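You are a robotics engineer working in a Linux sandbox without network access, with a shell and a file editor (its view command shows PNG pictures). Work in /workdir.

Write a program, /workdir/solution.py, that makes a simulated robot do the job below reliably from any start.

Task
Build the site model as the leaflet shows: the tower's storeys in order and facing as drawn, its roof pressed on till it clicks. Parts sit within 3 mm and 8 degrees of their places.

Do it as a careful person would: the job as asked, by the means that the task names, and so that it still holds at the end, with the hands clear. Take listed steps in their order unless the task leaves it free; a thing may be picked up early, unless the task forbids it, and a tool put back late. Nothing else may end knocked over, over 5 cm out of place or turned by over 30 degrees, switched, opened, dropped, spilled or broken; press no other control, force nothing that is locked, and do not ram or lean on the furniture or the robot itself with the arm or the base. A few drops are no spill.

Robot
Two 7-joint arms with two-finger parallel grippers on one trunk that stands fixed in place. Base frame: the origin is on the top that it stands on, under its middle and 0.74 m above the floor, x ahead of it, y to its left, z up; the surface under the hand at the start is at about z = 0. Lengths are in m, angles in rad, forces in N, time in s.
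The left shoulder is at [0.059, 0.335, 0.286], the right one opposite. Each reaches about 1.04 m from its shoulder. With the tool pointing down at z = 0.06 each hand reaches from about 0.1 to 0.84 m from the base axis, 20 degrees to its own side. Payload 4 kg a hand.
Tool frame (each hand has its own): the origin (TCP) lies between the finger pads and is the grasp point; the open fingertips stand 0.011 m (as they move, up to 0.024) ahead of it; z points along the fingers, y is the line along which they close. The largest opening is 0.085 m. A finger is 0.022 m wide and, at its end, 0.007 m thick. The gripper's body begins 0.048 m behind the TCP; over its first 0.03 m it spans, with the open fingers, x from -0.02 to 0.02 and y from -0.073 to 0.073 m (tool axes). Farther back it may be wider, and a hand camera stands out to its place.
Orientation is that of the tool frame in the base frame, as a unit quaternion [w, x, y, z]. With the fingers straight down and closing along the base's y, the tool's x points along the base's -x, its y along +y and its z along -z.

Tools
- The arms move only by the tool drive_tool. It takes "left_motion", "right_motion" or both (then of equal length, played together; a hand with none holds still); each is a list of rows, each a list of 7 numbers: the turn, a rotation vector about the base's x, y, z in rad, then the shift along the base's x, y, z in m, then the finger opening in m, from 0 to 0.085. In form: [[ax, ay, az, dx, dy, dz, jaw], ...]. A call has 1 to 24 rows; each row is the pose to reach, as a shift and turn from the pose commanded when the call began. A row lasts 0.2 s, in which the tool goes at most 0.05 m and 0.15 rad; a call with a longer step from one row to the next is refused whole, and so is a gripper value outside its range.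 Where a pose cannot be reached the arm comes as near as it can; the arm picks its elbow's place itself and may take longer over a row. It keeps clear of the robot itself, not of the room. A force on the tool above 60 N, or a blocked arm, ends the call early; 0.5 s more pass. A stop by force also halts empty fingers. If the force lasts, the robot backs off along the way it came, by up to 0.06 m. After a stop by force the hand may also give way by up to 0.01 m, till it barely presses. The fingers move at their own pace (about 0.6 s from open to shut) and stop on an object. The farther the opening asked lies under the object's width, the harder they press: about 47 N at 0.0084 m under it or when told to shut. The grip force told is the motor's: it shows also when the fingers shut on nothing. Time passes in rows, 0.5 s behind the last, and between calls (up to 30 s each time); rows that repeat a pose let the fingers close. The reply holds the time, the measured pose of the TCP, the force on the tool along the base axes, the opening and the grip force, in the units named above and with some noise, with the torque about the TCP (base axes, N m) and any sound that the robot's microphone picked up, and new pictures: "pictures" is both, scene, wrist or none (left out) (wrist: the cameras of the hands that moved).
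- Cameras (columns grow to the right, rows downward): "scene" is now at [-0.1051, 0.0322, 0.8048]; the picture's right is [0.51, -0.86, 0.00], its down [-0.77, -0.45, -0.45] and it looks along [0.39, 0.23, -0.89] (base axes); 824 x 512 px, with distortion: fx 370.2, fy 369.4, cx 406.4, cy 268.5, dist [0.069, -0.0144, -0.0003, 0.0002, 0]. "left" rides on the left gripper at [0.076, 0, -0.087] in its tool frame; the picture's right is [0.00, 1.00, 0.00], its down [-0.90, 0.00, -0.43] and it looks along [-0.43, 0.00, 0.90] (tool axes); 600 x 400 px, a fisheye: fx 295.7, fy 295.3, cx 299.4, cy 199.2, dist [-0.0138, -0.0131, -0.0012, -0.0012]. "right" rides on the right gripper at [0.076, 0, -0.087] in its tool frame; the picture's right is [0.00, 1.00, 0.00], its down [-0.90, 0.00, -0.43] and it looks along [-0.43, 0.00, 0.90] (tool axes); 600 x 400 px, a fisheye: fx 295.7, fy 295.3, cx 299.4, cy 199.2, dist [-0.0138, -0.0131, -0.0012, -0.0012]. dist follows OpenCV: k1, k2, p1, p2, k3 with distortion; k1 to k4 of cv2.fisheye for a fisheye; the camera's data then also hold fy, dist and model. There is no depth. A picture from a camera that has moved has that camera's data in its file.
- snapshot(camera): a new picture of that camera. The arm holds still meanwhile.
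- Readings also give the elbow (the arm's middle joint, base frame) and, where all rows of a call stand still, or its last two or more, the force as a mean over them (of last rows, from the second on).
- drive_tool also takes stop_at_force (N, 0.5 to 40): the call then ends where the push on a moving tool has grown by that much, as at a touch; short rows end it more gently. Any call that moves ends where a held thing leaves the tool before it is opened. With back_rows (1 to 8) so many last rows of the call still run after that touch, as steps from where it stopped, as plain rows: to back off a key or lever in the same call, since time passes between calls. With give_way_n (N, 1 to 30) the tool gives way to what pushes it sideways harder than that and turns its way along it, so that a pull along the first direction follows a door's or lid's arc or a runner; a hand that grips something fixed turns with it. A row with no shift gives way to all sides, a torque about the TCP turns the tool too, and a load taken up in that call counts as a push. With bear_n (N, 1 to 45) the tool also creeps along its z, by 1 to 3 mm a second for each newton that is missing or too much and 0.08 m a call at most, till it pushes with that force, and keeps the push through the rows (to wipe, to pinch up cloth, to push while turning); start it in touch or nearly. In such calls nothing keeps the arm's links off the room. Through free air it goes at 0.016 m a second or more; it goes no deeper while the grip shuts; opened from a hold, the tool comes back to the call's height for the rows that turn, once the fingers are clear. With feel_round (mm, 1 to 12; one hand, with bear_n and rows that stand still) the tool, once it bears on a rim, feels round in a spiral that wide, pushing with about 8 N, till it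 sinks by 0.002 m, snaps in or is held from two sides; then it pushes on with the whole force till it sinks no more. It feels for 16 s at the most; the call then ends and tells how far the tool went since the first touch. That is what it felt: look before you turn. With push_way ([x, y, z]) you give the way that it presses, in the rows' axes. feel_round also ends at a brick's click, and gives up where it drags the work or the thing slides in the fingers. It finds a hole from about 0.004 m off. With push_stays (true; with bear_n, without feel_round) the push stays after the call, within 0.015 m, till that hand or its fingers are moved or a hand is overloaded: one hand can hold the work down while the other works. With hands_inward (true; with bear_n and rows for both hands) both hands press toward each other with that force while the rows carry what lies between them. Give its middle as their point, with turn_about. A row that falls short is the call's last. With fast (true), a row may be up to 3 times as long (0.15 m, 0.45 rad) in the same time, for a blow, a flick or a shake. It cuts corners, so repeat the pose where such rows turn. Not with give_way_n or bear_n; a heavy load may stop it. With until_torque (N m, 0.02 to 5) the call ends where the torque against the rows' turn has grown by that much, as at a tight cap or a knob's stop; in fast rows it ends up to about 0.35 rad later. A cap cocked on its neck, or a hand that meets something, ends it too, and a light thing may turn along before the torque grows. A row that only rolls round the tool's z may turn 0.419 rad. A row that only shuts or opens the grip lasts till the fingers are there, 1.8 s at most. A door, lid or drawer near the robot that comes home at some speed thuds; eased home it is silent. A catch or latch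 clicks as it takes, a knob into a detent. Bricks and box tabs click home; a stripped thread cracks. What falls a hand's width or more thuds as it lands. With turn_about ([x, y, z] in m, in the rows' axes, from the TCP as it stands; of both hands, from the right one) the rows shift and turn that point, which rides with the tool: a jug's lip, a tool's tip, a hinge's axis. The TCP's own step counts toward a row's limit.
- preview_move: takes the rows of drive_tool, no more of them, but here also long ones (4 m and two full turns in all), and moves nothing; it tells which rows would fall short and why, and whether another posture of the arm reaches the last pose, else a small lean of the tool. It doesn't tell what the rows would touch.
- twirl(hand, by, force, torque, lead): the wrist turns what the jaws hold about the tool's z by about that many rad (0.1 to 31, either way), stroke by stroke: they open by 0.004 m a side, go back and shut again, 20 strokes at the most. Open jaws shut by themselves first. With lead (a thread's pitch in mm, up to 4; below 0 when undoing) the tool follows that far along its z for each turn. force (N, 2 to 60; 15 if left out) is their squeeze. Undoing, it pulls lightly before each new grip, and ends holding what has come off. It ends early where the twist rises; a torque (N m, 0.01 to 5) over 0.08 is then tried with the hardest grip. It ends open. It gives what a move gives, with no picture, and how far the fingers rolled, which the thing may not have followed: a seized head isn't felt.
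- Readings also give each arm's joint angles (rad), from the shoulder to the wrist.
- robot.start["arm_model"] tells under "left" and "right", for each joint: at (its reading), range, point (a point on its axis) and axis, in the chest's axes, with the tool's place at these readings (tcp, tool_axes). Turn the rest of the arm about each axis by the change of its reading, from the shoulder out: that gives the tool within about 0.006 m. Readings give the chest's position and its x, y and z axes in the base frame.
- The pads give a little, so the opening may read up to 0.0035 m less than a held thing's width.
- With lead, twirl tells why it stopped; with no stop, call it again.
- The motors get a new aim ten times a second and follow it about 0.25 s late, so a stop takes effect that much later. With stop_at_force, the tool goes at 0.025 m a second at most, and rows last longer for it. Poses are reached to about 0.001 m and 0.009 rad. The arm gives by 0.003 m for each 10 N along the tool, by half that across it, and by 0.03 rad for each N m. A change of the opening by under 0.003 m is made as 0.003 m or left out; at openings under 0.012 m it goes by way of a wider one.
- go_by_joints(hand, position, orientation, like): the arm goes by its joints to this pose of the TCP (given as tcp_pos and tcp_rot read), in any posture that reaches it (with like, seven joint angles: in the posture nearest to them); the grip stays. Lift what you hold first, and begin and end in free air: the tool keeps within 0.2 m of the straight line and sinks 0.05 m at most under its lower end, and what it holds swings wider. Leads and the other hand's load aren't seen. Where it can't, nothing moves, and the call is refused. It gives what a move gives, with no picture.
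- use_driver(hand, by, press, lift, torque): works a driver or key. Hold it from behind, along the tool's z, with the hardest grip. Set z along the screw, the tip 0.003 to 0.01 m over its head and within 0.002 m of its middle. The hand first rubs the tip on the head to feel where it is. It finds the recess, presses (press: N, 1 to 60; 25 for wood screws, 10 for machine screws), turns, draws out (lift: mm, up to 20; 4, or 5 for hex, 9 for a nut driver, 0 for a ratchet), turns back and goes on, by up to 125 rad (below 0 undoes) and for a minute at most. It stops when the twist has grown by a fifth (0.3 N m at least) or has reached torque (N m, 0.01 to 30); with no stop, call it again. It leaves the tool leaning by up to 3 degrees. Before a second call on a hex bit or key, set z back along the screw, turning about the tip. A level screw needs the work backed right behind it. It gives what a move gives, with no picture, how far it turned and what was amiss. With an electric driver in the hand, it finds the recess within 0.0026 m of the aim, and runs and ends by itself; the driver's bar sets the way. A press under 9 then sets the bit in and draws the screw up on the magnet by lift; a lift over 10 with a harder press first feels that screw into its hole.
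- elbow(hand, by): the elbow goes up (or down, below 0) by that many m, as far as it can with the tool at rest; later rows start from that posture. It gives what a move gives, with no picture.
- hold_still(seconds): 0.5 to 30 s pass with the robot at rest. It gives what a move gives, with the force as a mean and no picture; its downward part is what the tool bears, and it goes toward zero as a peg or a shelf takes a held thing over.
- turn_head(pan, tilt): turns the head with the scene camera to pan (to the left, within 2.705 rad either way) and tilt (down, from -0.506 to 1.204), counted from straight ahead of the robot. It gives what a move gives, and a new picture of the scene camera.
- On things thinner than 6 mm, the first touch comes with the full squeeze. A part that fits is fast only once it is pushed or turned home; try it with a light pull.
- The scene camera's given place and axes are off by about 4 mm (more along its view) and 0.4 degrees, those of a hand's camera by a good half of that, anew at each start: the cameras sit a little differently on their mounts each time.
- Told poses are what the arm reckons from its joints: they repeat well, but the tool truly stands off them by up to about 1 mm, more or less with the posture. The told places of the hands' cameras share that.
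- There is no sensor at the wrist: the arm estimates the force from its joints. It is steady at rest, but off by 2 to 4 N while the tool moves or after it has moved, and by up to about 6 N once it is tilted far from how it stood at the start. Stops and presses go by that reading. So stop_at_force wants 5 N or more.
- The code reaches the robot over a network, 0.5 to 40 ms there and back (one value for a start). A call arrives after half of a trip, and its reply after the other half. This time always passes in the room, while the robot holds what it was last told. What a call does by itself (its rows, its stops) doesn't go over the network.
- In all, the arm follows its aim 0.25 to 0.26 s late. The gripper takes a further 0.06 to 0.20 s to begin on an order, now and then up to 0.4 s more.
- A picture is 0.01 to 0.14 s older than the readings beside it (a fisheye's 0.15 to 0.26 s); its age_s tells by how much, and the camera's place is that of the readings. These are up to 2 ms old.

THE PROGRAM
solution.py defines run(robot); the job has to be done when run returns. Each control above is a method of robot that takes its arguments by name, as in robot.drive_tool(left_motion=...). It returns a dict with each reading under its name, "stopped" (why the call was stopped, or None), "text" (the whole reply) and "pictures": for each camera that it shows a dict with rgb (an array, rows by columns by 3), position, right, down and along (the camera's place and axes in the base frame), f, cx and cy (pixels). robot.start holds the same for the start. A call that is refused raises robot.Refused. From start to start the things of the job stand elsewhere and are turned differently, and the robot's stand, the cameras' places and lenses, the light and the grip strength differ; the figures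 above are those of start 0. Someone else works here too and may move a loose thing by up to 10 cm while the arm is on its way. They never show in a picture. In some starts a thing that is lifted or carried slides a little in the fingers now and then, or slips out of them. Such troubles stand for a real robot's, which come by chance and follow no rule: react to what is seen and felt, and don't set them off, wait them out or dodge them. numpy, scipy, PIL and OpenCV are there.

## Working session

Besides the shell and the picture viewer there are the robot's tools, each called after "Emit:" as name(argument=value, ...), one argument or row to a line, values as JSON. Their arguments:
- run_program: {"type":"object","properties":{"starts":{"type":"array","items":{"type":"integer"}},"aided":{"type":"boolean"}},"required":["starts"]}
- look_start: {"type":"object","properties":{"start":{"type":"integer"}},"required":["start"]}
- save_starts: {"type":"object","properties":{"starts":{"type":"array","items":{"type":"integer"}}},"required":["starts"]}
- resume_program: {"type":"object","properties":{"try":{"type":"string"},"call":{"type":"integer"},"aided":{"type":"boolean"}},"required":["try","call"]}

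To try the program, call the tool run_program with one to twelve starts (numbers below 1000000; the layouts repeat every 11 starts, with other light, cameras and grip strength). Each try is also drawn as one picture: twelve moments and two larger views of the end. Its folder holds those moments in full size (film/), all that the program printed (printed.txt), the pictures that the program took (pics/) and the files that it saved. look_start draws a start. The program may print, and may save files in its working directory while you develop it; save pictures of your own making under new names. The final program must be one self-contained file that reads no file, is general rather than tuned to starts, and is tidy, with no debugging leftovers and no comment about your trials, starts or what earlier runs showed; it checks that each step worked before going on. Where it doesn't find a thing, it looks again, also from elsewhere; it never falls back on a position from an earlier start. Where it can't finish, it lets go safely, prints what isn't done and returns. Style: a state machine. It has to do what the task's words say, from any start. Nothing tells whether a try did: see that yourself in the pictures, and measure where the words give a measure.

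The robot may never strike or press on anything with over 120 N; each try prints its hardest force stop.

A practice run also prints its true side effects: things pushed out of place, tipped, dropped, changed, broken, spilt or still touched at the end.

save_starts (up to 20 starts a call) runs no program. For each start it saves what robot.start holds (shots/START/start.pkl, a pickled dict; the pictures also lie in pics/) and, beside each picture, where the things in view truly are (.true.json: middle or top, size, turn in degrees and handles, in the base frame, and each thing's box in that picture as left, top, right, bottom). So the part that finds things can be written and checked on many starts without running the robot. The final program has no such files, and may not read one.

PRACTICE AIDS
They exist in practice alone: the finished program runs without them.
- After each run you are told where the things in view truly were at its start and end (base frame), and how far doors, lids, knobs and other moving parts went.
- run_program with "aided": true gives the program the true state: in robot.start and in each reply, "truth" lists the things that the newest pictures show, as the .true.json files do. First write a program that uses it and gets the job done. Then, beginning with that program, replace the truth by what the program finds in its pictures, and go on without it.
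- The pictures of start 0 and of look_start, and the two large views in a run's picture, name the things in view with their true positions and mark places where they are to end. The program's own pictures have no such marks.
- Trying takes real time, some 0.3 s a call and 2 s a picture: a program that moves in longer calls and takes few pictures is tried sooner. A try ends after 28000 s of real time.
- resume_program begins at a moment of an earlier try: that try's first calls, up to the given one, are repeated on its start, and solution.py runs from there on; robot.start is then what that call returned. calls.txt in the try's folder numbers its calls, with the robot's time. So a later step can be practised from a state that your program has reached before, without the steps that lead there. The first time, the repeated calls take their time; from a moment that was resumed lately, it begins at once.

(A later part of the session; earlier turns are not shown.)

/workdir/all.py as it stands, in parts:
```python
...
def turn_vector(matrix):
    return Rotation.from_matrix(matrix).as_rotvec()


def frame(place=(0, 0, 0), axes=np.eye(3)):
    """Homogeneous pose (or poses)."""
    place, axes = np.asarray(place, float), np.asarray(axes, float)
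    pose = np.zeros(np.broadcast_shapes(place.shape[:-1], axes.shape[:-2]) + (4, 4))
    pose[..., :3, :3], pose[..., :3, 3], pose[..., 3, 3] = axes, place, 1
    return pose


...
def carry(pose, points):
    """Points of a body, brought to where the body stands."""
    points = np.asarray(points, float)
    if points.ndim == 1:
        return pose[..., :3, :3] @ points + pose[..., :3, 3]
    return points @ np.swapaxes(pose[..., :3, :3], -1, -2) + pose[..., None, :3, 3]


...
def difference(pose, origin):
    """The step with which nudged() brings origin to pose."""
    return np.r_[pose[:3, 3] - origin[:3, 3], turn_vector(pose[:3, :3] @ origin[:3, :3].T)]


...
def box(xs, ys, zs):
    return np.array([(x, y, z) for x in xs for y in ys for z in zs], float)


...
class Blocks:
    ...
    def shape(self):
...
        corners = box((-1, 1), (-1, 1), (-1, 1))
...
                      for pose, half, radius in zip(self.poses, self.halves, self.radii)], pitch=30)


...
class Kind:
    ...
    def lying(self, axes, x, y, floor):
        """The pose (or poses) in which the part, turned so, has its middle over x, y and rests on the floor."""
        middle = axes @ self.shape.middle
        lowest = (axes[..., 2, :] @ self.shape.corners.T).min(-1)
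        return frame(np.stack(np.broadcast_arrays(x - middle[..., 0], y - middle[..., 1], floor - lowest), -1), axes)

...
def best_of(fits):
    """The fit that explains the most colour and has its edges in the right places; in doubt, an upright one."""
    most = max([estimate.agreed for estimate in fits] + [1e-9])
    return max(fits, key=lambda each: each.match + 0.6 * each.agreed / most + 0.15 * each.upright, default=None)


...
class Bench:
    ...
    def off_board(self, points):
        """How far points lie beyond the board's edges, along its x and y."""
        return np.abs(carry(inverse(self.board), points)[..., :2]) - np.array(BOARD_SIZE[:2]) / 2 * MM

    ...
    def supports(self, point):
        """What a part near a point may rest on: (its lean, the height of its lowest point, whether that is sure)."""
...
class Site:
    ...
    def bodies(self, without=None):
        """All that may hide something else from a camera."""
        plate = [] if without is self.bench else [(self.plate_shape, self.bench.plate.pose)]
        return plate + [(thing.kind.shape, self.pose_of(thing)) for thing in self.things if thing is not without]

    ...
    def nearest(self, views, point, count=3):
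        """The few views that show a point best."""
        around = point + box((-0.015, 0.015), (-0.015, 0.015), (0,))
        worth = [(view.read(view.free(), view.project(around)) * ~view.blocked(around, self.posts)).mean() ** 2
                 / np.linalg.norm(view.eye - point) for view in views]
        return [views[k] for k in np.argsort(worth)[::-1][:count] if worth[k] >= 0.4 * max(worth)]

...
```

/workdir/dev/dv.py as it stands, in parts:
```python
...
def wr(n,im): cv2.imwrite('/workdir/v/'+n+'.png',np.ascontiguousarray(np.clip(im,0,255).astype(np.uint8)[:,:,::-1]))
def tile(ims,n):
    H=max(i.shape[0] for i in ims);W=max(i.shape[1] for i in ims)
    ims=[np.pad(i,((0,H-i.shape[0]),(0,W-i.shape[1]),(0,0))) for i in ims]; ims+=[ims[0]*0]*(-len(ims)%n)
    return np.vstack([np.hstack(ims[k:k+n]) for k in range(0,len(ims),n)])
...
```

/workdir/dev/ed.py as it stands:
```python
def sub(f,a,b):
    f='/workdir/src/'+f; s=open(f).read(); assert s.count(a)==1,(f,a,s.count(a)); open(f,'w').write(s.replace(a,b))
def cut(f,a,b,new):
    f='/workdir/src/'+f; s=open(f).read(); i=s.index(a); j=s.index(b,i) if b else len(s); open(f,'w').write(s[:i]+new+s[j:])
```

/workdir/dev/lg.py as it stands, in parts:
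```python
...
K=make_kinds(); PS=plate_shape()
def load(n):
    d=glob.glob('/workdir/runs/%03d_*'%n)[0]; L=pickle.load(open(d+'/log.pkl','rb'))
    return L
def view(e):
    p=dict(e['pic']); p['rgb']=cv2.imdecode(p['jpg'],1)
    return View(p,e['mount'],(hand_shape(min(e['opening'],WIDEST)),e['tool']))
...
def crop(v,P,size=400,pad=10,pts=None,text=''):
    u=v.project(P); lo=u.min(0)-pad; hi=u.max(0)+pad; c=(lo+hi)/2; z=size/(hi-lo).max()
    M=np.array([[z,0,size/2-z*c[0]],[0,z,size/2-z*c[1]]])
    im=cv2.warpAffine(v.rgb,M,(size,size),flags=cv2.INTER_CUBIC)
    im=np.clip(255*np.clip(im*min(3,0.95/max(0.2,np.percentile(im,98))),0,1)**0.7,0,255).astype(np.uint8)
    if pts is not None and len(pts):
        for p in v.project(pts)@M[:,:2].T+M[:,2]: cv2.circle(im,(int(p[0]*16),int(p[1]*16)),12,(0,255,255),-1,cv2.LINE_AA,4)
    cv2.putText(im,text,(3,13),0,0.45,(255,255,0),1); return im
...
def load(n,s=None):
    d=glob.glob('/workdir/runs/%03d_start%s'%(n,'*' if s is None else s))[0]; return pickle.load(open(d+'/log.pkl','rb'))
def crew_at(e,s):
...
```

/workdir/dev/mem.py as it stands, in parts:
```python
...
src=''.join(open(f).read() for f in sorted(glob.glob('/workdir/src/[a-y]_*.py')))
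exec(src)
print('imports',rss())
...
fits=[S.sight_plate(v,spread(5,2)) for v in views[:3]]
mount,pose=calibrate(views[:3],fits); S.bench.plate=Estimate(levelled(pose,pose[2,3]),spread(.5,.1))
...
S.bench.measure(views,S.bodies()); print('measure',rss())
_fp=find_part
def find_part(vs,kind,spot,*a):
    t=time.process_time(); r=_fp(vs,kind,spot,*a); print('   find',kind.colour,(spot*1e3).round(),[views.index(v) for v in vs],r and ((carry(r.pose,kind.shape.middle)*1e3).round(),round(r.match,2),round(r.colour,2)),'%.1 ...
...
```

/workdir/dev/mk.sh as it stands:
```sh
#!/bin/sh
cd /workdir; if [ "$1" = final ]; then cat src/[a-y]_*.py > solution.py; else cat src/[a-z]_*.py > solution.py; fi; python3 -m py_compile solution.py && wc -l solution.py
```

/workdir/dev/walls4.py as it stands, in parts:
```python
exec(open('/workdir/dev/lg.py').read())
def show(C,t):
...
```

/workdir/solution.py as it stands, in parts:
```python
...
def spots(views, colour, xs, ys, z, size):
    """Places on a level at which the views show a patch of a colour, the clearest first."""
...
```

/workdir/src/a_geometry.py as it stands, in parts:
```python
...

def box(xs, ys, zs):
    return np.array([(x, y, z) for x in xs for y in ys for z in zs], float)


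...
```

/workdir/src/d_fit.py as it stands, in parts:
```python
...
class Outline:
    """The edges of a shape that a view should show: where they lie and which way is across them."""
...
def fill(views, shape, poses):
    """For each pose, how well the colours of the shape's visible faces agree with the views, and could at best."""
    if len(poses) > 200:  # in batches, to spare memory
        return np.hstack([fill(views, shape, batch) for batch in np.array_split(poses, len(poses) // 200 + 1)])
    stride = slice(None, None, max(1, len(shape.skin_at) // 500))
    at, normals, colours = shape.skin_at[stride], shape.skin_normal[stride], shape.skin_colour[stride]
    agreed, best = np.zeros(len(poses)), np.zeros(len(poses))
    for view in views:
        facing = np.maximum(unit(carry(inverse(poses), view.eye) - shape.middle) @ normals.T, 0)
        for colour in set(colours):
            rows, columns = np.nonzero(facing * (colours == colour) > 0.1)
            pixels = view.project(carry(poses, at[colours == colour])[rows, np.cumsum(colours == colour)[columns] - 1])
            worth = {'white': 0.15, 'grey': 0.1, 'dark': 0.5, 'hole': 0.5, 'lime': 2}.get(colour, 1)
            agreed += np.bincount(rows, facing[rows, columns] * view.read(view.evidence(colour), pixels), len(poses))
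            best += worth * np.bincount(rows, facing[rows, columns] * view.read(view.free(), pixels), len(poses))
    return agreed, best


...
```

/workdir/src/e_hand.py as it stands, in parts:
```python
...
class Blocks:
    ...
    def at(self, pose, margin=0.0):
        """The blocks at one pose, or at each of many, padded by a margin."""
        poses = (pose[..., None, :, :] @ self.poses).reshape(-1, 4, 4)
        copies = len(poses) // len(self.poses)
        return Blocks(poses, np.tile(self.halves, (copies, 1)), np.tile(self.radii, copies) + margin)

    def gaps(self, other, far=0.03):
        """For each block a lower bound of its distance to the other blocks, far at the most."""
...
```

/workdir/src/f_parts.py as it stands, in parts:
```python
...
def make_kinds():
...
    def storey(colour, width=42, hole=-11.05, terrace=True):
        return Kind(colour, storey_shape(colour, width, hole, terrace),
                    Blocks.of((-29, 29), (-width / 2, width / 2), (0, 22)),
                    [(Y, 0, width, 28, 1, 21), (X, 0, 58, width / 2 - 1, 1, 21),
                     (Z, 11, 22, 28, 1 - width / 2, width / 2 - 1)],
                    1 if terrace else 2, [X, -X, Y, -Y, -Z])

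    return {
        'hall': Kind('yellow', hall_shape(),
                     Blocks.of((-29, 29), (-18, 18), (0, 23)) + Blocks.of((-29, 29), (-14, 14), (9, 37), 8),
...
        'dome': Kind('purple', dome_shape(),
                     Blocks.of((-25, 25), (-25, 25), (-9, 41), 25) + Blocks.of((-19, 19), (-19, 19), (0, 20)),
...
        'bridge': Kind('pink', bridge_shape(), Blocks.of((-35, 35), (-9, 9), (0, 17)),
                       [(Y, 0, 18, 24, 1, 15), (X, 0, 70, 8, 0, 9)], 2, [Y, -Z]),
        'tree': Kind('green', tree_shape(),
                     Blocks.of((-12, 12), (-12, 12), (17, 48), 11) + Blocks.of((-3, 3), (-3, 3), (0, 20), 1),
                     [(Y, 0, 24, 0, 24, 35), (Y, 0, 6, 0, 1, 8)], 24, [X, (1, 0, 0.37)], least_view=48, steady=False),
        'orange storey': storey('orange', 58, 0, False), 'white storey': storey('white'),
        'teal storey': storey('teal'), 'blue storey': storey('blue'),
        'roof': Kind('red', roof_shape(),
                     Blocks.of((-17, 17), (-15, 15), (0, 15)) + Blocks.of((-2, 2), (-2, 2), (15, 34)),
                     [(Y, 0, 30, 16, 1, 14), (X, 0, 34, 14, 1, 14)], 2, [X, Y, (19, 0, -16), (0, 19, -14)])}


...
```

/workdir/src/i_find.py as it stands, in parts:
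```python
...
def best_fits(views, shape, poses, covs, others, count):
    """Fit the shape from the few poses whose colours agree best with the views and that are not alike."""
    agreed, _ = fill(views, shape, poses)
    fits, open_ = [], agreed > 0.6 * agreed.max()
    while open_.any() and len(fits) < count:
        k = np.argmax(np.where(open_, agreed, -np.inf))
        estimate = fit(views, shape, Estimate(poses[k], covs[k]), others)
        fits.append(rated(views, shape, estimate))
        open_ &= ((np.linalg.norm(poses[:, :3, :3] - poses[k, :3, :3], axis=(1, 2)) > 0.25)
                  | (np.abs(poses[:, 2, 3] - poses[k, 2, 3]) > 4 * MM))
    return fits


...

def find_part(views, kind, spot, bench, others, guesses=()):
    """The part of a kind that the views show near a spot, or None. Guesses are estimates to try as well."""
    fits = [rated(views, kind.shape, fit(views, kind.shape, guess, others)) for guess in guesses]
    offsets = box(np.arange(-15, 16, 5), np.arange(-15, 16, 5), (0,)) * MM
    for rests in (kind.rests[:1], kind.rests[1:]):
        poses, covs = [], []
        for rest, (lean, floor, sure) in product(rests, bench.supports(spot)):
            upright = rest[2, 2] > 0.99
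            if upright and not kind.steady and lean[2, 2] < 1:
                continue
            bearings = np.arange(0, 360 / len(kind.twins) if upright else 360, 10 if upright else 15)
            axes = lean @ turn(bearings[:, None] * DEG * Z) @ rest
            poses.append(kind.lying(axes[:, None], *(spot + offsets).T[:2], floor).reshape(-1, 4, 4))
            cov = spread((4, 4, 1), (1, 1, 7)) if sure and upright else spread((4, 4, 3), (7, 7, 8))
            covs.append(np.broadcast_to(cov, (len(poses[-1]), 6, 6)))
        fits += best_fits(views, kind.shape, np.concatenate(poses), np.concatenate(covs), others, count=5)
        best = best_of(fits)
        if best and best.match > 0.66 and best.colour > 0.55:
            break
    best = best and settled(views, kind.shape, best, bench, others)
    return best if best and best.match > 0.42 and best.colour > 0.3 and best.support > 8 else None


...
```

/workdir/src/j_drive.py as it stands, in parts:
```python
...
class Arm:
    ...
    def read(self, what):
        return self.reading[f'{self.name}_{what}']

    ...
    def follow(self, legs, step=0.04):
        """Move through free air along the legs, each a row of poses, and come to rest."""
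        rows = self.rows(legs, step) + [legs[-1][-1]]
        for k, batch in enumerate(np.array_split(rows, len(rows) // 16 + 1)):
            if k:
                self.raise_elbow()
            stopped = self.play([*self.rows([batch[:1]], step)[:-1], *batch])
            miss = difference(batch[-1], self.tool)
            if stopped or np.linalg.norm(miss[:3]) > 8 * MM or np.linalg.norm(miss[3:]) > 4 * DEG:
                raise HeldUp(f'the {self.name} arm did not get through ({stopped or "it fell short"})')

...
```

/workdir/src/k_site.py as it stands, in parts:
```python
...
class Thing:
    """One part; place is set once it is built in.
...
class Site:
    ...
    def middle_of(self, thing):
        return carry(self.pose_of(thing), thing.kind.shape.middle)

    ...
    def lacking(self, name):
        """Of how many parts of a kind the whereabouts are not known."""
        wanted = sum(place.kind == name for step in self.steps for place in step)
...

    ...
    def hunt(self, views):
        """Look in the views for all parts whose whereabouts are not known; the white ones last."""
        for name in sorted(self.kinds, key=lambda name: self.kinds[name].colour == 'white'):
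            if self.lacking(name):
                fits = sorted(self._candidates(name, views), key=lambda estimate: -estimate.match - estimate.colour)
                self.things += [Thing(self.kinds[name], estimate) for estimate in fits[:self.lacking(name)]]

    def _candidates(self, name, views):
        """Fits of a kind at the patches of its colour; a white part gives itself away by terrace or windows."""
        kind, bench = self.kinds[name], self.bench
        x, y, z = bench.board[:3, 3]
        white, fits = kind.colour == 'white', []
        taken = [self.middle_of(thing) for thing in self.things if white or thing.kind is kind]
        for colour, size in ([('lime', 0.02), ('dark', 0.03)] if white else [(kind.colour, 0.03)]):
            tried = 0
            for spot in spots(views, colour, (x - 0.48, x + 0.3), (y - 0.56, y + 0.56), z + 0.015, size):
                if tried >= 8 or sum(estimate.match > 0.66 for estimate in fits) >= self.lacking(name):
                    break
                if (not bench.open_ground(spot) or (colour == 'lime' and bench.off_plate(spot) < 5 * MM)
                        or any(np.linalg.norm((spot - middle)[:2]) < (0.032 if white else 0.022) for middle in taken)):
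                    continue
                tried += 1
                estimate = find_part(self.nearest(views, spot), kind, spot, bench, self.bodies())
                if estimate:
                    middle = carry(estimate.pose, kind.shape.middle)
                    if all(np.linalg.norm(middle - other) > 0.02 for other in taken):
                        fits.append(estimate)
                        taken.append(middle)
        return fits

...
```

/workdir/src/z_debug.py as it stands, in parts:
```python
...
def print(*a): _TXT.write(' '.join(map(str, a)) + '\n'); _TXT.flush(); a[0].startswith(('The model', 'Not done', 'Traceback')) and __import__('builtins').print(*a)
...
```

```bash
cd /workdir && cat > dev/m2.py <<'E'
s=open('/workdir/dev/mem.py').read().split("_fp=find_part")[0]
exec(open('/workdir/dev/lg.py').read()); exec(s.replace("exec(src)",""))
kind=S.kinds['white storey']; spot=np.array([.417,-.138,.023])
vs=S.nearest(views,spot)
print([ (np.round(np.degrees(turn_vector(l))),f,s_) for l,f,s_ in S.bench.supports(spot)], S.bench.off_board(spot), difference(S.bench.board,frame((.273,-.35,.008))))
_bf=best_fits; allf=[]
def best_fits(*a,**k):
    r=_bf(*a,**k); allf.extend(r)
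    for e in r: print((carry(e.pose,kind.shape.middle)*1e3).round(), 'yaw %d tilt %d m%.2f c%.2f ag %.1f'%(np.degrees(np.arctan2(e.pose[1,0],e.pose[0,0])),np.degrees(np.arccos(e.pose[2,2])),e.match,e.colour,e.agreed))
    return r
find_part(vs,kind,spot,S.bench,S.bodies())
ims=[]
P=np.array([.406,-.159,.017])+box((-.05,.05),(-.05,.05),(0,))
for v in vs: ims.append(crop(v,P,400,pts=np.array([spot])))
b=best_of(allf)
for v in vs: ims.append(crop(v,P,400,pts=Outline(v,kind.shape,b.pose).points))
wr('a',tile(ims,3))
E
python3 dev/m2.py; sed -n 1,119p src/f_parts.py | head -70; grep -n -A22 "^def storey" src/b_kit.py src/f_parts.py | head -60
```

```text
bare rss 98 peak 98
imports rss 98 peak 98
crew rss 104 peak 104
plate rss 146 peak 146
views rss 204 peak 204
measure rss 206 peak 218
[(array([0., 0., 0.]), np.float64(0.0004809838545407237), True), (array([-0., 11.,  0.]), np.float64(0.0004809838545407237), False), (array([-0., 22.,  0.]), np.float64(0.0004809838545407237), False)] [ 0.02 -0.12] [-0. -0.  0. -0.  0.  0.]
[ 418. -123.   16.] yaw -108 tilt 13 m0.34 c0.60 ag 139.5
[ 409. -155.   12.] yaw 65 tilt 2 m0.55 c0.60 ag 147.3
[ 425. -122.   12.] yaw -119 tilt 0 m0.25 c0.49 ag 119.0
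[ 412. -154.   10.] yaw 71 tilt 3 m0.58 c0.55 ag 135.9
[ 415. -124.   18.] yaw -102 tilt 15 m0.33 c0.58 ag 133.0
[ 425. -125.   37.] yaw 179 tilt 86 m0.20 c0.57 ag 98.0
[ 427. -123.   34.] yaw 176 tilt 87 m0.21 c0.53 ag 88.9
[ 430. -128.   37.] yaw 169 tilt 86 m0.20 c0.48 ag 82.9
[ 427. -125.   36.] yaw -179 tilt 83 m0.21 c0.55 ag 96.5
[ 422. -123.   37.] yaw -167 tilt 83 m0.20 c0.48 ag 82.2


# ------------------------------------------------------------------ kinds of parts and the leaflet

class Kind:
    """What is known of one kind of part; measures in mm, origin in the middle of its underside.

    sides: for each way to pinch it, the direction in which the fingers close and the height at which that line cuts
    the upright, the width, and of the face that is touched its half length and its low and high edge.
    turns: in how many turns about its upright it looks the same. rests: what may point up once it has toppled.
    least_view: from how far off its upright (degrees) the camera sees its foot. steady: whether it can stand aslant.
    """

    def __init__(self, colour, shape, blocks, sides, turns, rests, least_view=0, steady=True):
        self.colour, self.shape, self.blocks, self.sides = colour, shape, blocks, sides
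        self.twins = frame(axes=turn(np.arange(turns)[:, None] * Z * 2 * np.pi / turns))
        self.rests = [Rotation.align_vectors([Z], [up])[0].as_matrix() for up in [Z, *rests]]
        self.least_view, self.steady = least_view * DEG, steady

    def lying(self, axes, x, y, floor):
        """The pose (or poses) in which the part, turned so, has its middle over x, y and rests on the floor."""
        middle = axes @ self.shape.middle
        lowest = (axes[..., 2, :] @ self.shape.corners.T).min(-1)
        return frame(np.stack(np.broadcast_arrays(x - middle[..., 0], y - middle[..., 1], floor - lowest), -1), axes)

    @cached_property
    def grips(self):
        """All sound ways to hold the part: tool poses in its frame, widths, and costs."""
        found = []
        for way, level, width, half, low, high in self.sides:
            face = box(np.linspace(-half, half, 2 * int(half / 2) + 1), (0,), np.linspace(low, high, 9)) * MM
            reach = max(0.7 * half, 7)
            spots = box(np.linspace(-reach, reach, 5), (0,), np.linspace(low + 4, high + 2, 6))[:, None] * MM
            pitches = turn(np.arange(0, 360, 7.5)[:, None] * DEG * Y)
            axes = np.concatenate([pitches, pitches @ turn(Z * np.pi)])
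            spots = np.where(axes[:, 2:, 2] > 0.1, spots * (1, 1, -1) + (low + high) * MM * Z, spots)
            tools = frame(spots - axes[:, :, 2] * (fingertip(width * MM) - 10 * MM), axes).reshape(-1, 4, 4)
            on_pad = (carry(inverse(tools), face) - Z * fingertip(width * MM)) / MM
            touch = (np.abs(on_pad[..., 0]) < 9.5) & (on_pad[..., 2] < -1.5) & (on_pad[..., 2] > -34)
            if half:
                firmness = touch.mean(1) * 2 * half * (high - low) / 260
            else:
                firmness = touch.mean(1) * (high - low) / 9
            middle = touch @ face / np.maximum(touch.sum(1), 1)[:, None]
            cost = 3 * np.maximum(0, 1 - firmness) + np.abs(middle[:, 0]) / (25 * MM)
            tools = frame(level * MM * Z, Rotation.align_vectors([way], [Y])[0].as_matrix()) @ tools
            keep = (firmness > 0.45) | (touch.mean(1) > 0.4)
            hand = hand_blocks((width + 5) * MM)[:4] + hand_blocks(width * MM)[4:]
            keep[keep] = clearance(hand, tools[keep], self.blocks) > 2 * MM
            found.append((tools[keep], np.full(keep.sum(), width * MM), cost[keep]))
        return [np.concatenate(column) for column in zip(*found)]


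def make_kinds():
    """The kit's kinds of parts, by name."""
    def storey(colour, width=42, hole=-11.05, terrace=True):
        return Kind(colour, storey_shape(colour, width, hole, terrace),
                    Blocks.of((-29, 29), (-width / 2, width / 2), (0, 22)),
                    [(Y, 0, width, 28, 1, 21), (X, 0, 58, width / 2 - 1, 1, 21),
                     (Z, 11, 22, 28, 1 - width / 2, width / 2 - 1)],
                    1 if terrace else 2, [X, -X, Y, -Y, -Z])

    return {
        'hall': Kind('yellow', hall_shape(),
                     Blocks.of((-29, 29), (-18, 18), (0, 23)) + Blocks.of((-29, 29), (-14, 14), (9, 37), 8),
                     [(Y, 0, 36, 28, 1, 22), (X, 0, 58, 14, 1, 26)], 2, [X, Y, (0, 14, -18)]),
        'dome': Kind('purple', dome_shape(),
                     Blocks.of((-25, 25), (-25, 25), (-9, 41), 25) + Blocks.of((-19, 19), (-19, 19), (0, 20)),
                     [(Y, 0, 50, 0, 1, 20)], 12, [X, (1, 0, -1), -Z]),
        'bridge': Kind('pink', bridge_shape(), Blocks.of((-35, 35), (-9, 9), (0, 17)),
src/b_kit.py:103:def storey_shape(colour, width, hole, terrace):
src/b_kit.py-104-    """A storey with two rows of windows; its hole for the tower's core lies that far along x, off the terrace."""
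src/b_kit.py-105-    marks = [('hole', patch((hole - 9.35, hole + 9.35), (-7.33, 7.33), 22)),
src/b_kit.py-106-             ('hole', patch((hole - 9.35, hole + 9.35), (-7.33, 7.33), 0)[::-1])]
src/b_kit.py-107-    if terrace:
src/b_kit.py-108-        marks.append(('lime', patch((12, 25.7), (-17.8, 17.8), 22.1)))
src/b_kit.py-109-    for facing in (0, 90, 180, 270):
src/b_kit.py-110-        wall, side = (width / 2, 58) if facing % 180 else (29, width)
src/b_kit.py-111-        middles, half = (np.arange(-3, 4) * 8.0, 3.0) if side == 58 else (np.arange(-2.5, 3) * 6.9, 2.65)
src/b_kit.py-112-        for middle in middles:
src/b_kit.py-113-            left, right = np.clip((middle - half, middle + half), 2.1 - side / 2, side / 2 - 2.1)
src/b_kit.py-114-            marks += [window(facing, wall + 0.1, left, right, *row) for row in ((4.2, 8.8), (13.2, 18))]
src/b_kit.py-115-    return Shape([(colour, box((-29, 29), (-width / 2, width / 2), (0, 22)))], marks)
src/b_kit.py-116-
src/b_kit.py-117-
src/b_kit.py-118-def hall_shape():
src/b_kit.py-119-    body = np.vstack([box((-29, 29), (-18, 18), (0, 23.1)), box((-29, 29), (0,), (36.6,))])
src/b_kit.py-120-    return Shape([('yellow', body)], [window(facing, 18.1, k * 10.5 - 3, k * 10.5 + 3, 8.4, 19.7)
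src/b_kit.py-121-                                      for facing in (90, 270) for k in range(-2, 3)])
src/b_kit.py-122-
src/b_kit.py-123-
src/b_kit.py-124-def dome_shape():
src/b_kit.py-125-    cap = [(23.5, 19.4), (22.8, 24), (21.4, 28), (18.8, 32), (14.6, 36), (8.1, 39.3), (1.5, 41)]
```

View /workdir/v/a.png

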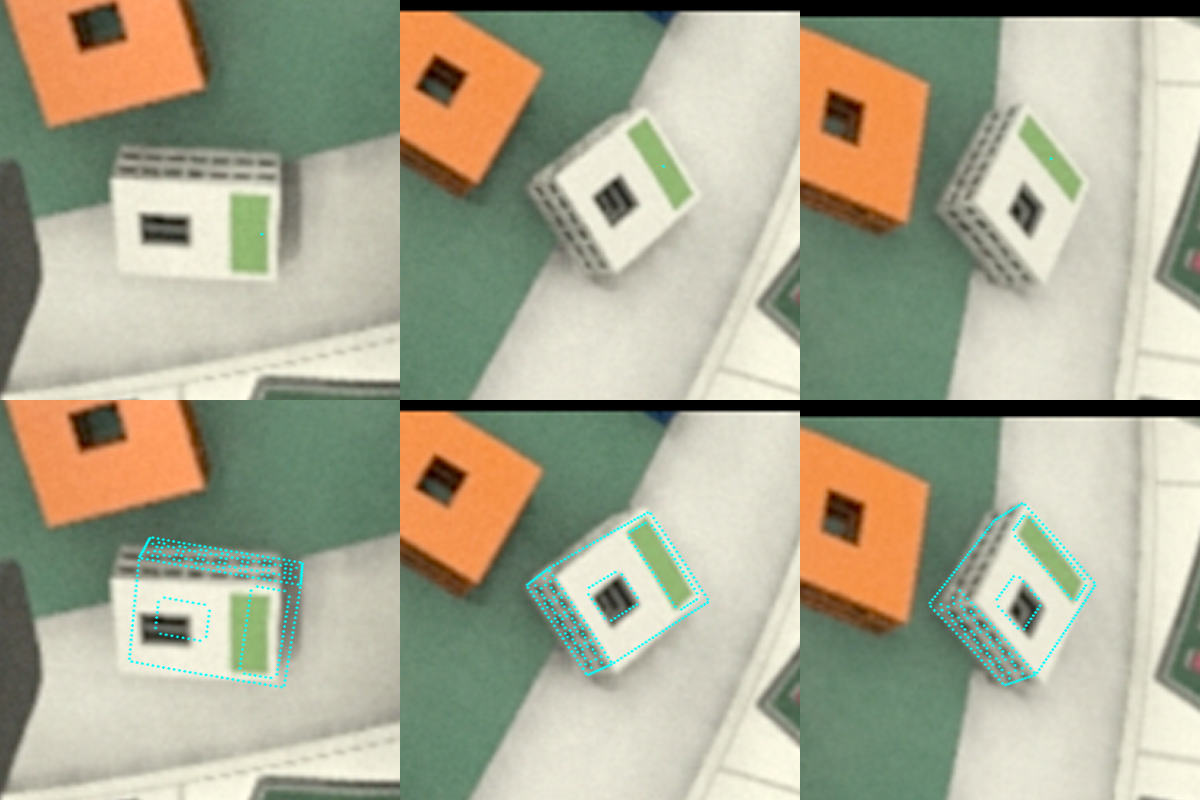

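```bash
cd /workdir && python3 - <<'E'
exec(open('dev/ed.py').read())
sub('i_find.py','''def find_part(views, kind, spot, bench, others, guesses=()):
    """The part of a kind that the views show near a spot, or None. Guesses are estimates to try as well."""
''','''def find_part(views, kind, spot, bench, others, guesses=(), aside=0.0):
    """The part of a kind that the views show near a spot, or None.

    Guesses are estimates to try as well; aside is how far the spot lies from the part's middle, along the part's x.
    """
''')
sub('i_find.py','''            poses.append(kind.lying(axes[:, None], *(spot + offsets).T[:2], floor).reshape(-1, 4, 4))
''','''            middles = spot + offsets - aside * axes[:, None, :, 0]
            poses.append(kind.lying(axes[:, None], middles[..., 0], middles[..., 1], floor).reshape(-1, 4, 4))
''')
sub('k_site.py','''        for colour, size in ([('lime', 0.02), ('dark', 0.03)] if white else [(kind.colour, 0.03)]):
''','''        for colour, size, aside in [('lime', 0.02, 0.019), ('dark', 0.03, 0)] if white else [(kind.colour, 0.03, 0)]:
''')
sub('k_site.py','''kind, spot, bench, self.bodies())
''','''kind, spot, bench, self.bodies(), aside=aside)
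''')
E
python3 dev/mem.py | grep -E "white|hunt"
cat > dev/surveys.py <<'E'
import sys
exec(open('/workdir/dev/lg.py').read())
names={'orange storey block':'orange','white storey block':'white','teal storey block':'teal','blue storey block':'blue','market hall':'yellow','planetarium dome':'purple','foot bridge':'pink','model tree':'green','tower roof':'red'}
dirs=sorted(glob.glob('/workdir/runs/0[23][0-9]_start*'))
dirs=[d for d in dirs if int(d.split('/')[-1][:3]) in (22,23,27,31,32,33) and glob.glob(d+'/log.pkl')][int(sys.argv[1])::2]
for d in dirs:
    L=pickle.load(open(d+'/log.pkl','rb')); s=int(d.split('start')[1])
    sv=[e for e in L if e['state']=='survey']; nxt=[e for e in L if e['state']=='reach']
    if not sv or not nxt: continue
    tr=json.load(open(glob.glob(f'/workdir/shots/{s%11}/pics/*scene.true.json')[0]))
    C=crew_at(dict(nxt[0],things=[]),s); S=C.site
    views=[view(dict(e,mount=sv[-1]['mount'])) for e in sv]
    t=time.process_time(); S.hunt(views)
    old=[(K[n].colour,carry(p,K[n].shape.middle)) for n,p,*_ in nxt[0]['things']]
    worst=max(min([np.linalg.norm(S.middle_of(th)-m) for c,m in old if c==th.kind.colour]+[9]) for th in S.things)
    print(d[-12:],len(S.things),len(old),'%.1f s'%(time.process_time()-t),'worst %.1f'%(worst*1e3),'whites',[round(th.estimate.match,2) for th in S.things if th.kind.colour=='white'],flush=True)
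E
(OMP_NUM_THREADS=1 python3 dev/surveys.py 0 > /tmp/s0.txt 2>&1 &  OMP_NUM_THREADS=1 python3 dev/surveys.py 1 > /tmp/s1.txt 2>&1; wait); cat /tmp/s0.txt /tmp/s1.txt | sed 's/np.float64//g'
```

```text
022_start132 12 12 10.1 s worst 0.4 whites [(0.96), (0.78)]
022_start134 12 12 11.3 s worst 0.4 whites [(0.89), (0.78)]
022_start136 12 12 10.8 s worst 0.9 whites [(0.88), (0.8)]
023_start138 12 12 18.7 s worst 0.8 whites [(0.87), (0.67)]
023_start140 12 12 8.7 s worst 2.1 whites [(0.88), (0.84)]
023_start142 12 12 12.0 s worst 0.2 whites [(0.86), (0.86)]
027_start155 12 12 9.5 s worst 0.1 whites [(0.98), (0.86)]
027_start159 12 12 11.1 s worst 0.0 whites [(0.81), (0.69)]
027_start163 12 12 8.3 s worst 0.1 whites [(0.95), (0.84)]
031_start169 12 12 9.4 s worst 0.1 whites [(0.89), (0.81)]
031_start173 12 12 41.9 s worst 1.1 whites [(0.64), (0.69)]
/032_start26 12 12 15.1 s worst 1.4 whites [(0.85), (0.77)]
033_start177 12 12 14.7 s worst 0.2 whites [(0.92), (0.67)]
033_start180 12 12 11.6 s worst 0.1 whites [(0.94), (0.73)]
033_start182 12 12 12.1 s worst 0.0 whites [(0.95), (0.77)]
033_start184 12 12 8.5 s worst 1.5 whites [(0.88), (0.88)]
033_start186 12 12 12.3 s worst 0.1 whites [(0.87), (0.78)]
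022_start133 12 12 9.1 s worst 0.3 whites [(0.94), (0.81)]
022_start135 12 12 19.2 s worst 0.6 whites [(0.84), (0.82)]
022_start137 12 12 31.2 s worst 0.7 whites [(0.8), (0.59)]
023_start139 12 12 10.7 s worst 0.2 whites [(0.93), (0.81)]
023_start141 12 12 9.2 s worst 0.1 whites [(0.81), (0.92)]
027_start154 12 12 14.0 s worst 0.0 whites [(0.75), (0.72)]
027_start157 12 12 11.8 s worst 0.1 whites [(0.88), (0.8)]
027_start161 12 12 14.4 s worst 0.0 whites [(0.88), (0.73)]
031_start167 12 12 9.8 s worst 0.0 whites [(0.9), (0.76)]
031_start171 12 12 16.8 s worst 0.0 whites [(0.77), (0.73)]
032_start167 12 12 10.9 s worst 0.0 whites [(0.89), (0.76)]
033_start176 12 12 10.4 s worst 0.1 whites [(0.84), (0.71)]
033_start179 12 12 10.3 s worst 0.0 whites [(0.91), (0.85)]
033_start181 12 12 9.2 s worst 0.0 whites [(0.88), (0.8)]
033_start183 12 12 10.7 s worst 0.0 whites [(0.88), (0.8)]
033_start185 12 12 11.8 s worst 0.1 whites [(0.96), (0.78)]Traceback (most recent call last):
  File "/workdir/dev/mem.py", line 34, in <module>
    t=time.process_time(); S.hunt(views); print('hunt',rss(),time.process_time()-t)
                           ~~~~~~^^^^^^^
  File "<string>", line 1452, in hunt
  File "<string>", line 1470, in _candidates
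TypeError: find_part() got an unexpected keyword argument 'aside'
```

```bash
cd /workdir && sed -i 's/def find_part(vs,kind,spot,\*a):/def find_part(vs,kind,spot,*a,**k):/; s/r=_fp(vs,kind,spot,\*a);/r=_fp(vs,kind,spot,*a,**k);/' dev/mem.py && python3 dev/mem.py | grep -E "white|hunt|roof" | sed 's/np.float64//g'; grep -n "def gaps" -A28 src/e_hand.py; grep -n "^def clearance" -A22 src/e_hand.py
```

```text
   find white [ 245. -158.   23.] [4, 1, 0] (array([ 229., -146.,   20.]), (0.73), (0.84)) 0.5 s
   find white [ 417. -138.   23.] [4, 5, 2] (array([ 406., -159.,   19.]), (0.91), (0.85)) 1.7 s
hunt rss 335 peak 335 10.524052459
white [ 406. -159.   19.] 0.91
white [ 229. -146.   20.] 0.73
white storey 4.1 rss 356 peak 449
white storey 2.9 rss 349 peak 449
roof 4.2 rss 359 peak 449
40:    def gaps(self, other, far=0.03):
41-        """For each block a lower bound of its distance to the other blocks, far at the most."""
42-        gaps = np.full(len(self.poses), far, float)
43-        size = np.linalg.norm(self.halves, axis=1) + self.radii
44-        for pose, half, radius in zip(other.poses, other.halves, other.radii):
45-            middle = (self.poses[:, :3, 3] - pose[:3, 3]) @ pose[:3, :3]
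46-            outward = middle - np.clip(middle, -half, half)
47-            near = np.flatnonzero(np.linalg.norm(outward, axis=1) - size - radius < gaps)
48-            if len(near) == 0:
49-                continue
50-            own = np.swapaxes(self.poses[near, :3, :3], 1, 2) @ pose[:3, :3]
51-            middle, halves = middle[near], self.halves[near]
52-            reach = np.clip(-np.einsum('nij,nj->ni', own, middle), -halves, halves)
53-            nearest = middle + np.einsum('ni,nij->nj', reach, own)
54-            ways = unit(1e-9 + np.concatenate([
55-                own, np.broadcast_to(np.eye(3), own.shape), np.cross(own[:, :, None], np.eye(3)).reshape(-1, 9, 3),
56-                outward[near, None], (nearest - np.clip(nearest, -half, half))[:, None]], axis=1))
57-            apart = (np.abs(np.einsum('nkj,nj->nk', ways, middle)) - np.abs(ways) @ half
58-                     - np.einsum('nki,ni->nk', np.abs(ways @ np.swapaxes(own, 1, 2)), halves))
59-            gaps[near] = np.minimum(gaps[near], apart.max(1) - self.radii[near] - radius)
60-        return gaps
61-
62-    def shape(self):
63-        """The blocks as a body that hides other things from a camera."""
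64-        corners = box((-1, 1), (-1, 1), (-1, 1))
65-        return Shape([('dark', carry(pose, corners * (half + radius)) / MM)
66-                      for pose, half, radius in zip(self.poses, self.halves, self.radii)], pitch=30)
67-
68-
69:def clearance(blocks, poses, obstacles, far=0.03):
70-    """The room between the blocks and the obstacles at each of the poses."""
71-    if len(poses) == 0:
72-        return np.zeros(0)
73-    return blocks.at(poses).gaps(obstacles, far).reshape(len(poses), -1).min(1)
74-
75-
76-def lowest(blocks, poses):
77-    """The height of the blocks' lowest point at each of the poses."""
78-    placed = blocks.at(poses)
79-    bottoms = placed.poses[:, 2, 3] - (np.abs(placed.poses[:, 2, :3]) * placed.halves).sum(1) - placed.radii
80-    return bottoms.reshape(len(poses), -1).min(1)
81-
82-
83-WIDEST = 0.085
84-CAMERA = np.array([0.076, 0, -0.087])
85-
86-
87-def fingertip(opening):
88-    """How far the fingertips stand ahead of the TCP; they advance as the fingers close."""
89-    return np.sqrt(57.5 ** 2 - (opening / MM / 2 - 5.7) ** 2) * MM - 0.033
90-
91-
```

```bash
cd /workdir && python3 - <<'E'
exec(open('dev/ed.py').read())
sub('e_hand.py','''    if len(poses) == 0:
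        return np.zeros(0)
    return blocks.at(poses).gaps(obstacles, far).reshape(len(poses), -1).min(1)
''','''    gaps = [blocks.at(batch).gaps(obstacles, far) for batch in batches(poses, 600)]
    return np.concatenate(gaps).reshape(len(poses), len(blocks.poses)).min(1)
''')
sub('d_fit.py','''    if len(poses) > 200:  # in batches, to spare memory
        return np.hstack([fill(views, shape, batch) for batch in np.array_split(poses, len(poses) // 200 + 1)])
''','')
sub('i_find.py','''    agreed, _ = fill(views, shape, poses)
''','''    agreed = np.concatenate([fill(views, shape, batch)[0] for batch in batches(poses, 200)])
''')
sub('a_geometry.py','''def box(xs, ys, zs):''','''def batches(items, most):
    """The items in batches of about equal size, none over most."""
    return np.array_split(items, len(items) // most + 1)


def box(xs, ys, zs):''')
sub('j_drive.py','np.array_split(rows, len(rows) // 16 + 1)','batches(rows, 16)')
sub('k_site.py','''                self.things += [Thing(self.kinds[name], estimate) for estimate in fits[:self.lacking(name)]]
''','''                self.things += [Thing(self.kinds[name], estimate) for estimate in fits[:self.lacking(name)]]
                for view in views:
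                    view.maps.clear()
''')
E
sed -n 10,39p src/e_hand.py; time python3 dev/mem.py | grep -v find | sed 's/np.float64//g'; cat dev/topple.py | head -40
```

```text
    @classmethod
    def of(cls, xs, ys, zs, radius=0.0, pose=np.eye(4)):
        """One block from its outer measures in mm."""
        low, high = np.sort([xs, ys, zs], axis=1).T * MM
        halves = np.maximum((high - low) / 2 - radius * MM, 0)
        return cls((pose @ frame((low + high) / 2))[None], halves[None], np.array([radius * MM]))

    @classmethod
    def rod(cls, start, end, radius):
        """Capsules between points, in m."""
        start, end = np.atleast_2d(start, end)
        way = unit(end - start + 1e-9)
        side = unit(np.cross(way, (0.36, 0.48, 0.8)))
        poses = frame((start + end) / 2, np.stack([side, np.cross(way, side), way], -1))
        return cls(poses, np.linalg.norm(end - start, axis=1)[:, None] / 2 * Z, np.ones(len(start)) * radius)

    def __add__(self, other):
        return Blocks(np.concatenate([self.poses, other.poses]), np.concatenate([self.halves, other.halves]),
                      np.concatenate([self.radii, other.radii]))

    def __getitem__(self, rows):
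        return Blocks(self.poses[rows], self.halves[rows], self.radii[rows])

    def at(self, pose, margin=0.0):
        """The blocks at one pose, or at each of many, padded by a margin."""
        poses = (pose[..., None, :, :] @ self.poses).reshape(-1, 4, 4)
        copies = len(poses) // len(self.poses)
        return Blocks(poses, np.tile(self.halves, (copies, 1)), np.tile(self.radii, copies) + margin)

bare rss 13 peak 13
imports rss 98 peak 98
crew rss 102 peak 103
plate rss 143 peak 143
views rss 203 peak 203
measure rss 204 peak 217
hunt rss 200 peak 227 10.339854773
yellow [ 376. -316.   27.] 0.86
purple [ 356. -636.   29.] 0.76
pink [ 387. -392.   17.] 0.69
green [ 170. -589.   33.] 0.86
green [  63. -494.   25.] 0.96
green [ -20. -429.   25.] 0.86
orange [ 328. -169.   20.] 0.74
teal [   9. -169.   12.] 0.6
blue [373. -36.  20.] 0.78
red [182.  -3.  22.] 0.84
white [ 406. -159.   19.] 0.91
white [ 229. -146.   20.] 0.73
freed rss 200 peak 227
hall 2.5 rss 232 peak 234
dome 3.8 rss 232 peak 234
bridge 13.6 rss 235 peak 235
tree 2.1 rss 235 peak 235
orange storey 5.2 rss 223 peak 257
white storey 4.1 rss 206 peak 257
teal storey 4.3 rss 206 peak 257
white storey 2.9 rss 206 peak 257
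blue storey 3.3 rss 206 peak 257
roof 4.2 rss 226 peak 257
# can the planner bring every toppled rest to its place?  python3 dev/topple.py run:start kinds...
exec(open('/workdir/dev/lg.py').read())
n,s=map(int,sys.argv[1].split(':')); L=load(n,s); e=L[-1]
rnd=np.random.default_rng(int(sys.argv[2]))
for name in sys.argv[3:]:
    name=name.replace('_',' '); k=K[name]; out=[]
    for r,rest in enumerate(k.rests):
        if r==0: continue
        for rep in range(2):
            C=crew_at(e,s); S=C.site; order=[p for st in S.steps for p in st]; first=[p.kind for p in order].index(name)
            S.things=[]
            for p in order[:first]:
                t=Thing(K[p.kind],None); t.place=p; S.things.append(t)
            xy=carry(S.bench.board,(rnd.uniform(-.08,.05),rnd.choice([-1,1])*rnd.uniform(.19,.28),0))
            t=Thing(k,Estimate(k.lying(turn(Z*rnd.uniform(0,6.3))@rest,*xy),spread(1,1))); S.things.append(t); seq=''
            for step in range(5):
                m=C.plan([t],S.open_places()[0],FINGER_GAP) or C.plan([t],S.open_places()[0],RELEASE_GAP)
                if not m: seq+='NONE'; break
                seq+='%s%d'%(m.arm.name[0],m.cost)
                if m.place: break
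                seq+='>'; t.estimate.pose=m.goal; t.regrips+=1
            else: seq+='LOOP'
            out.append('%d:%s'%(r,seq))
    print(name,' '.join(out),flush=True)
real	0m23.740s
user	0m25.227s
sys	0m0.208s
```

```bash
cd /workdir
sed -i 's/^_SLIPS = .*/_SLIPS = 0.2/' src/z_debug.py && sh dev/mk.sh && python3 dev/lint.py && grep -n "^_SLIPS\|^_BLIND" solution.py
```

```text
2330 solution.py
never read: ['_']
no docstring: ['bridge_shape', 'plate_shape', 'storey', 'passable']
2302:_SLIPS = 0.2
2303:_BLIND = False
```

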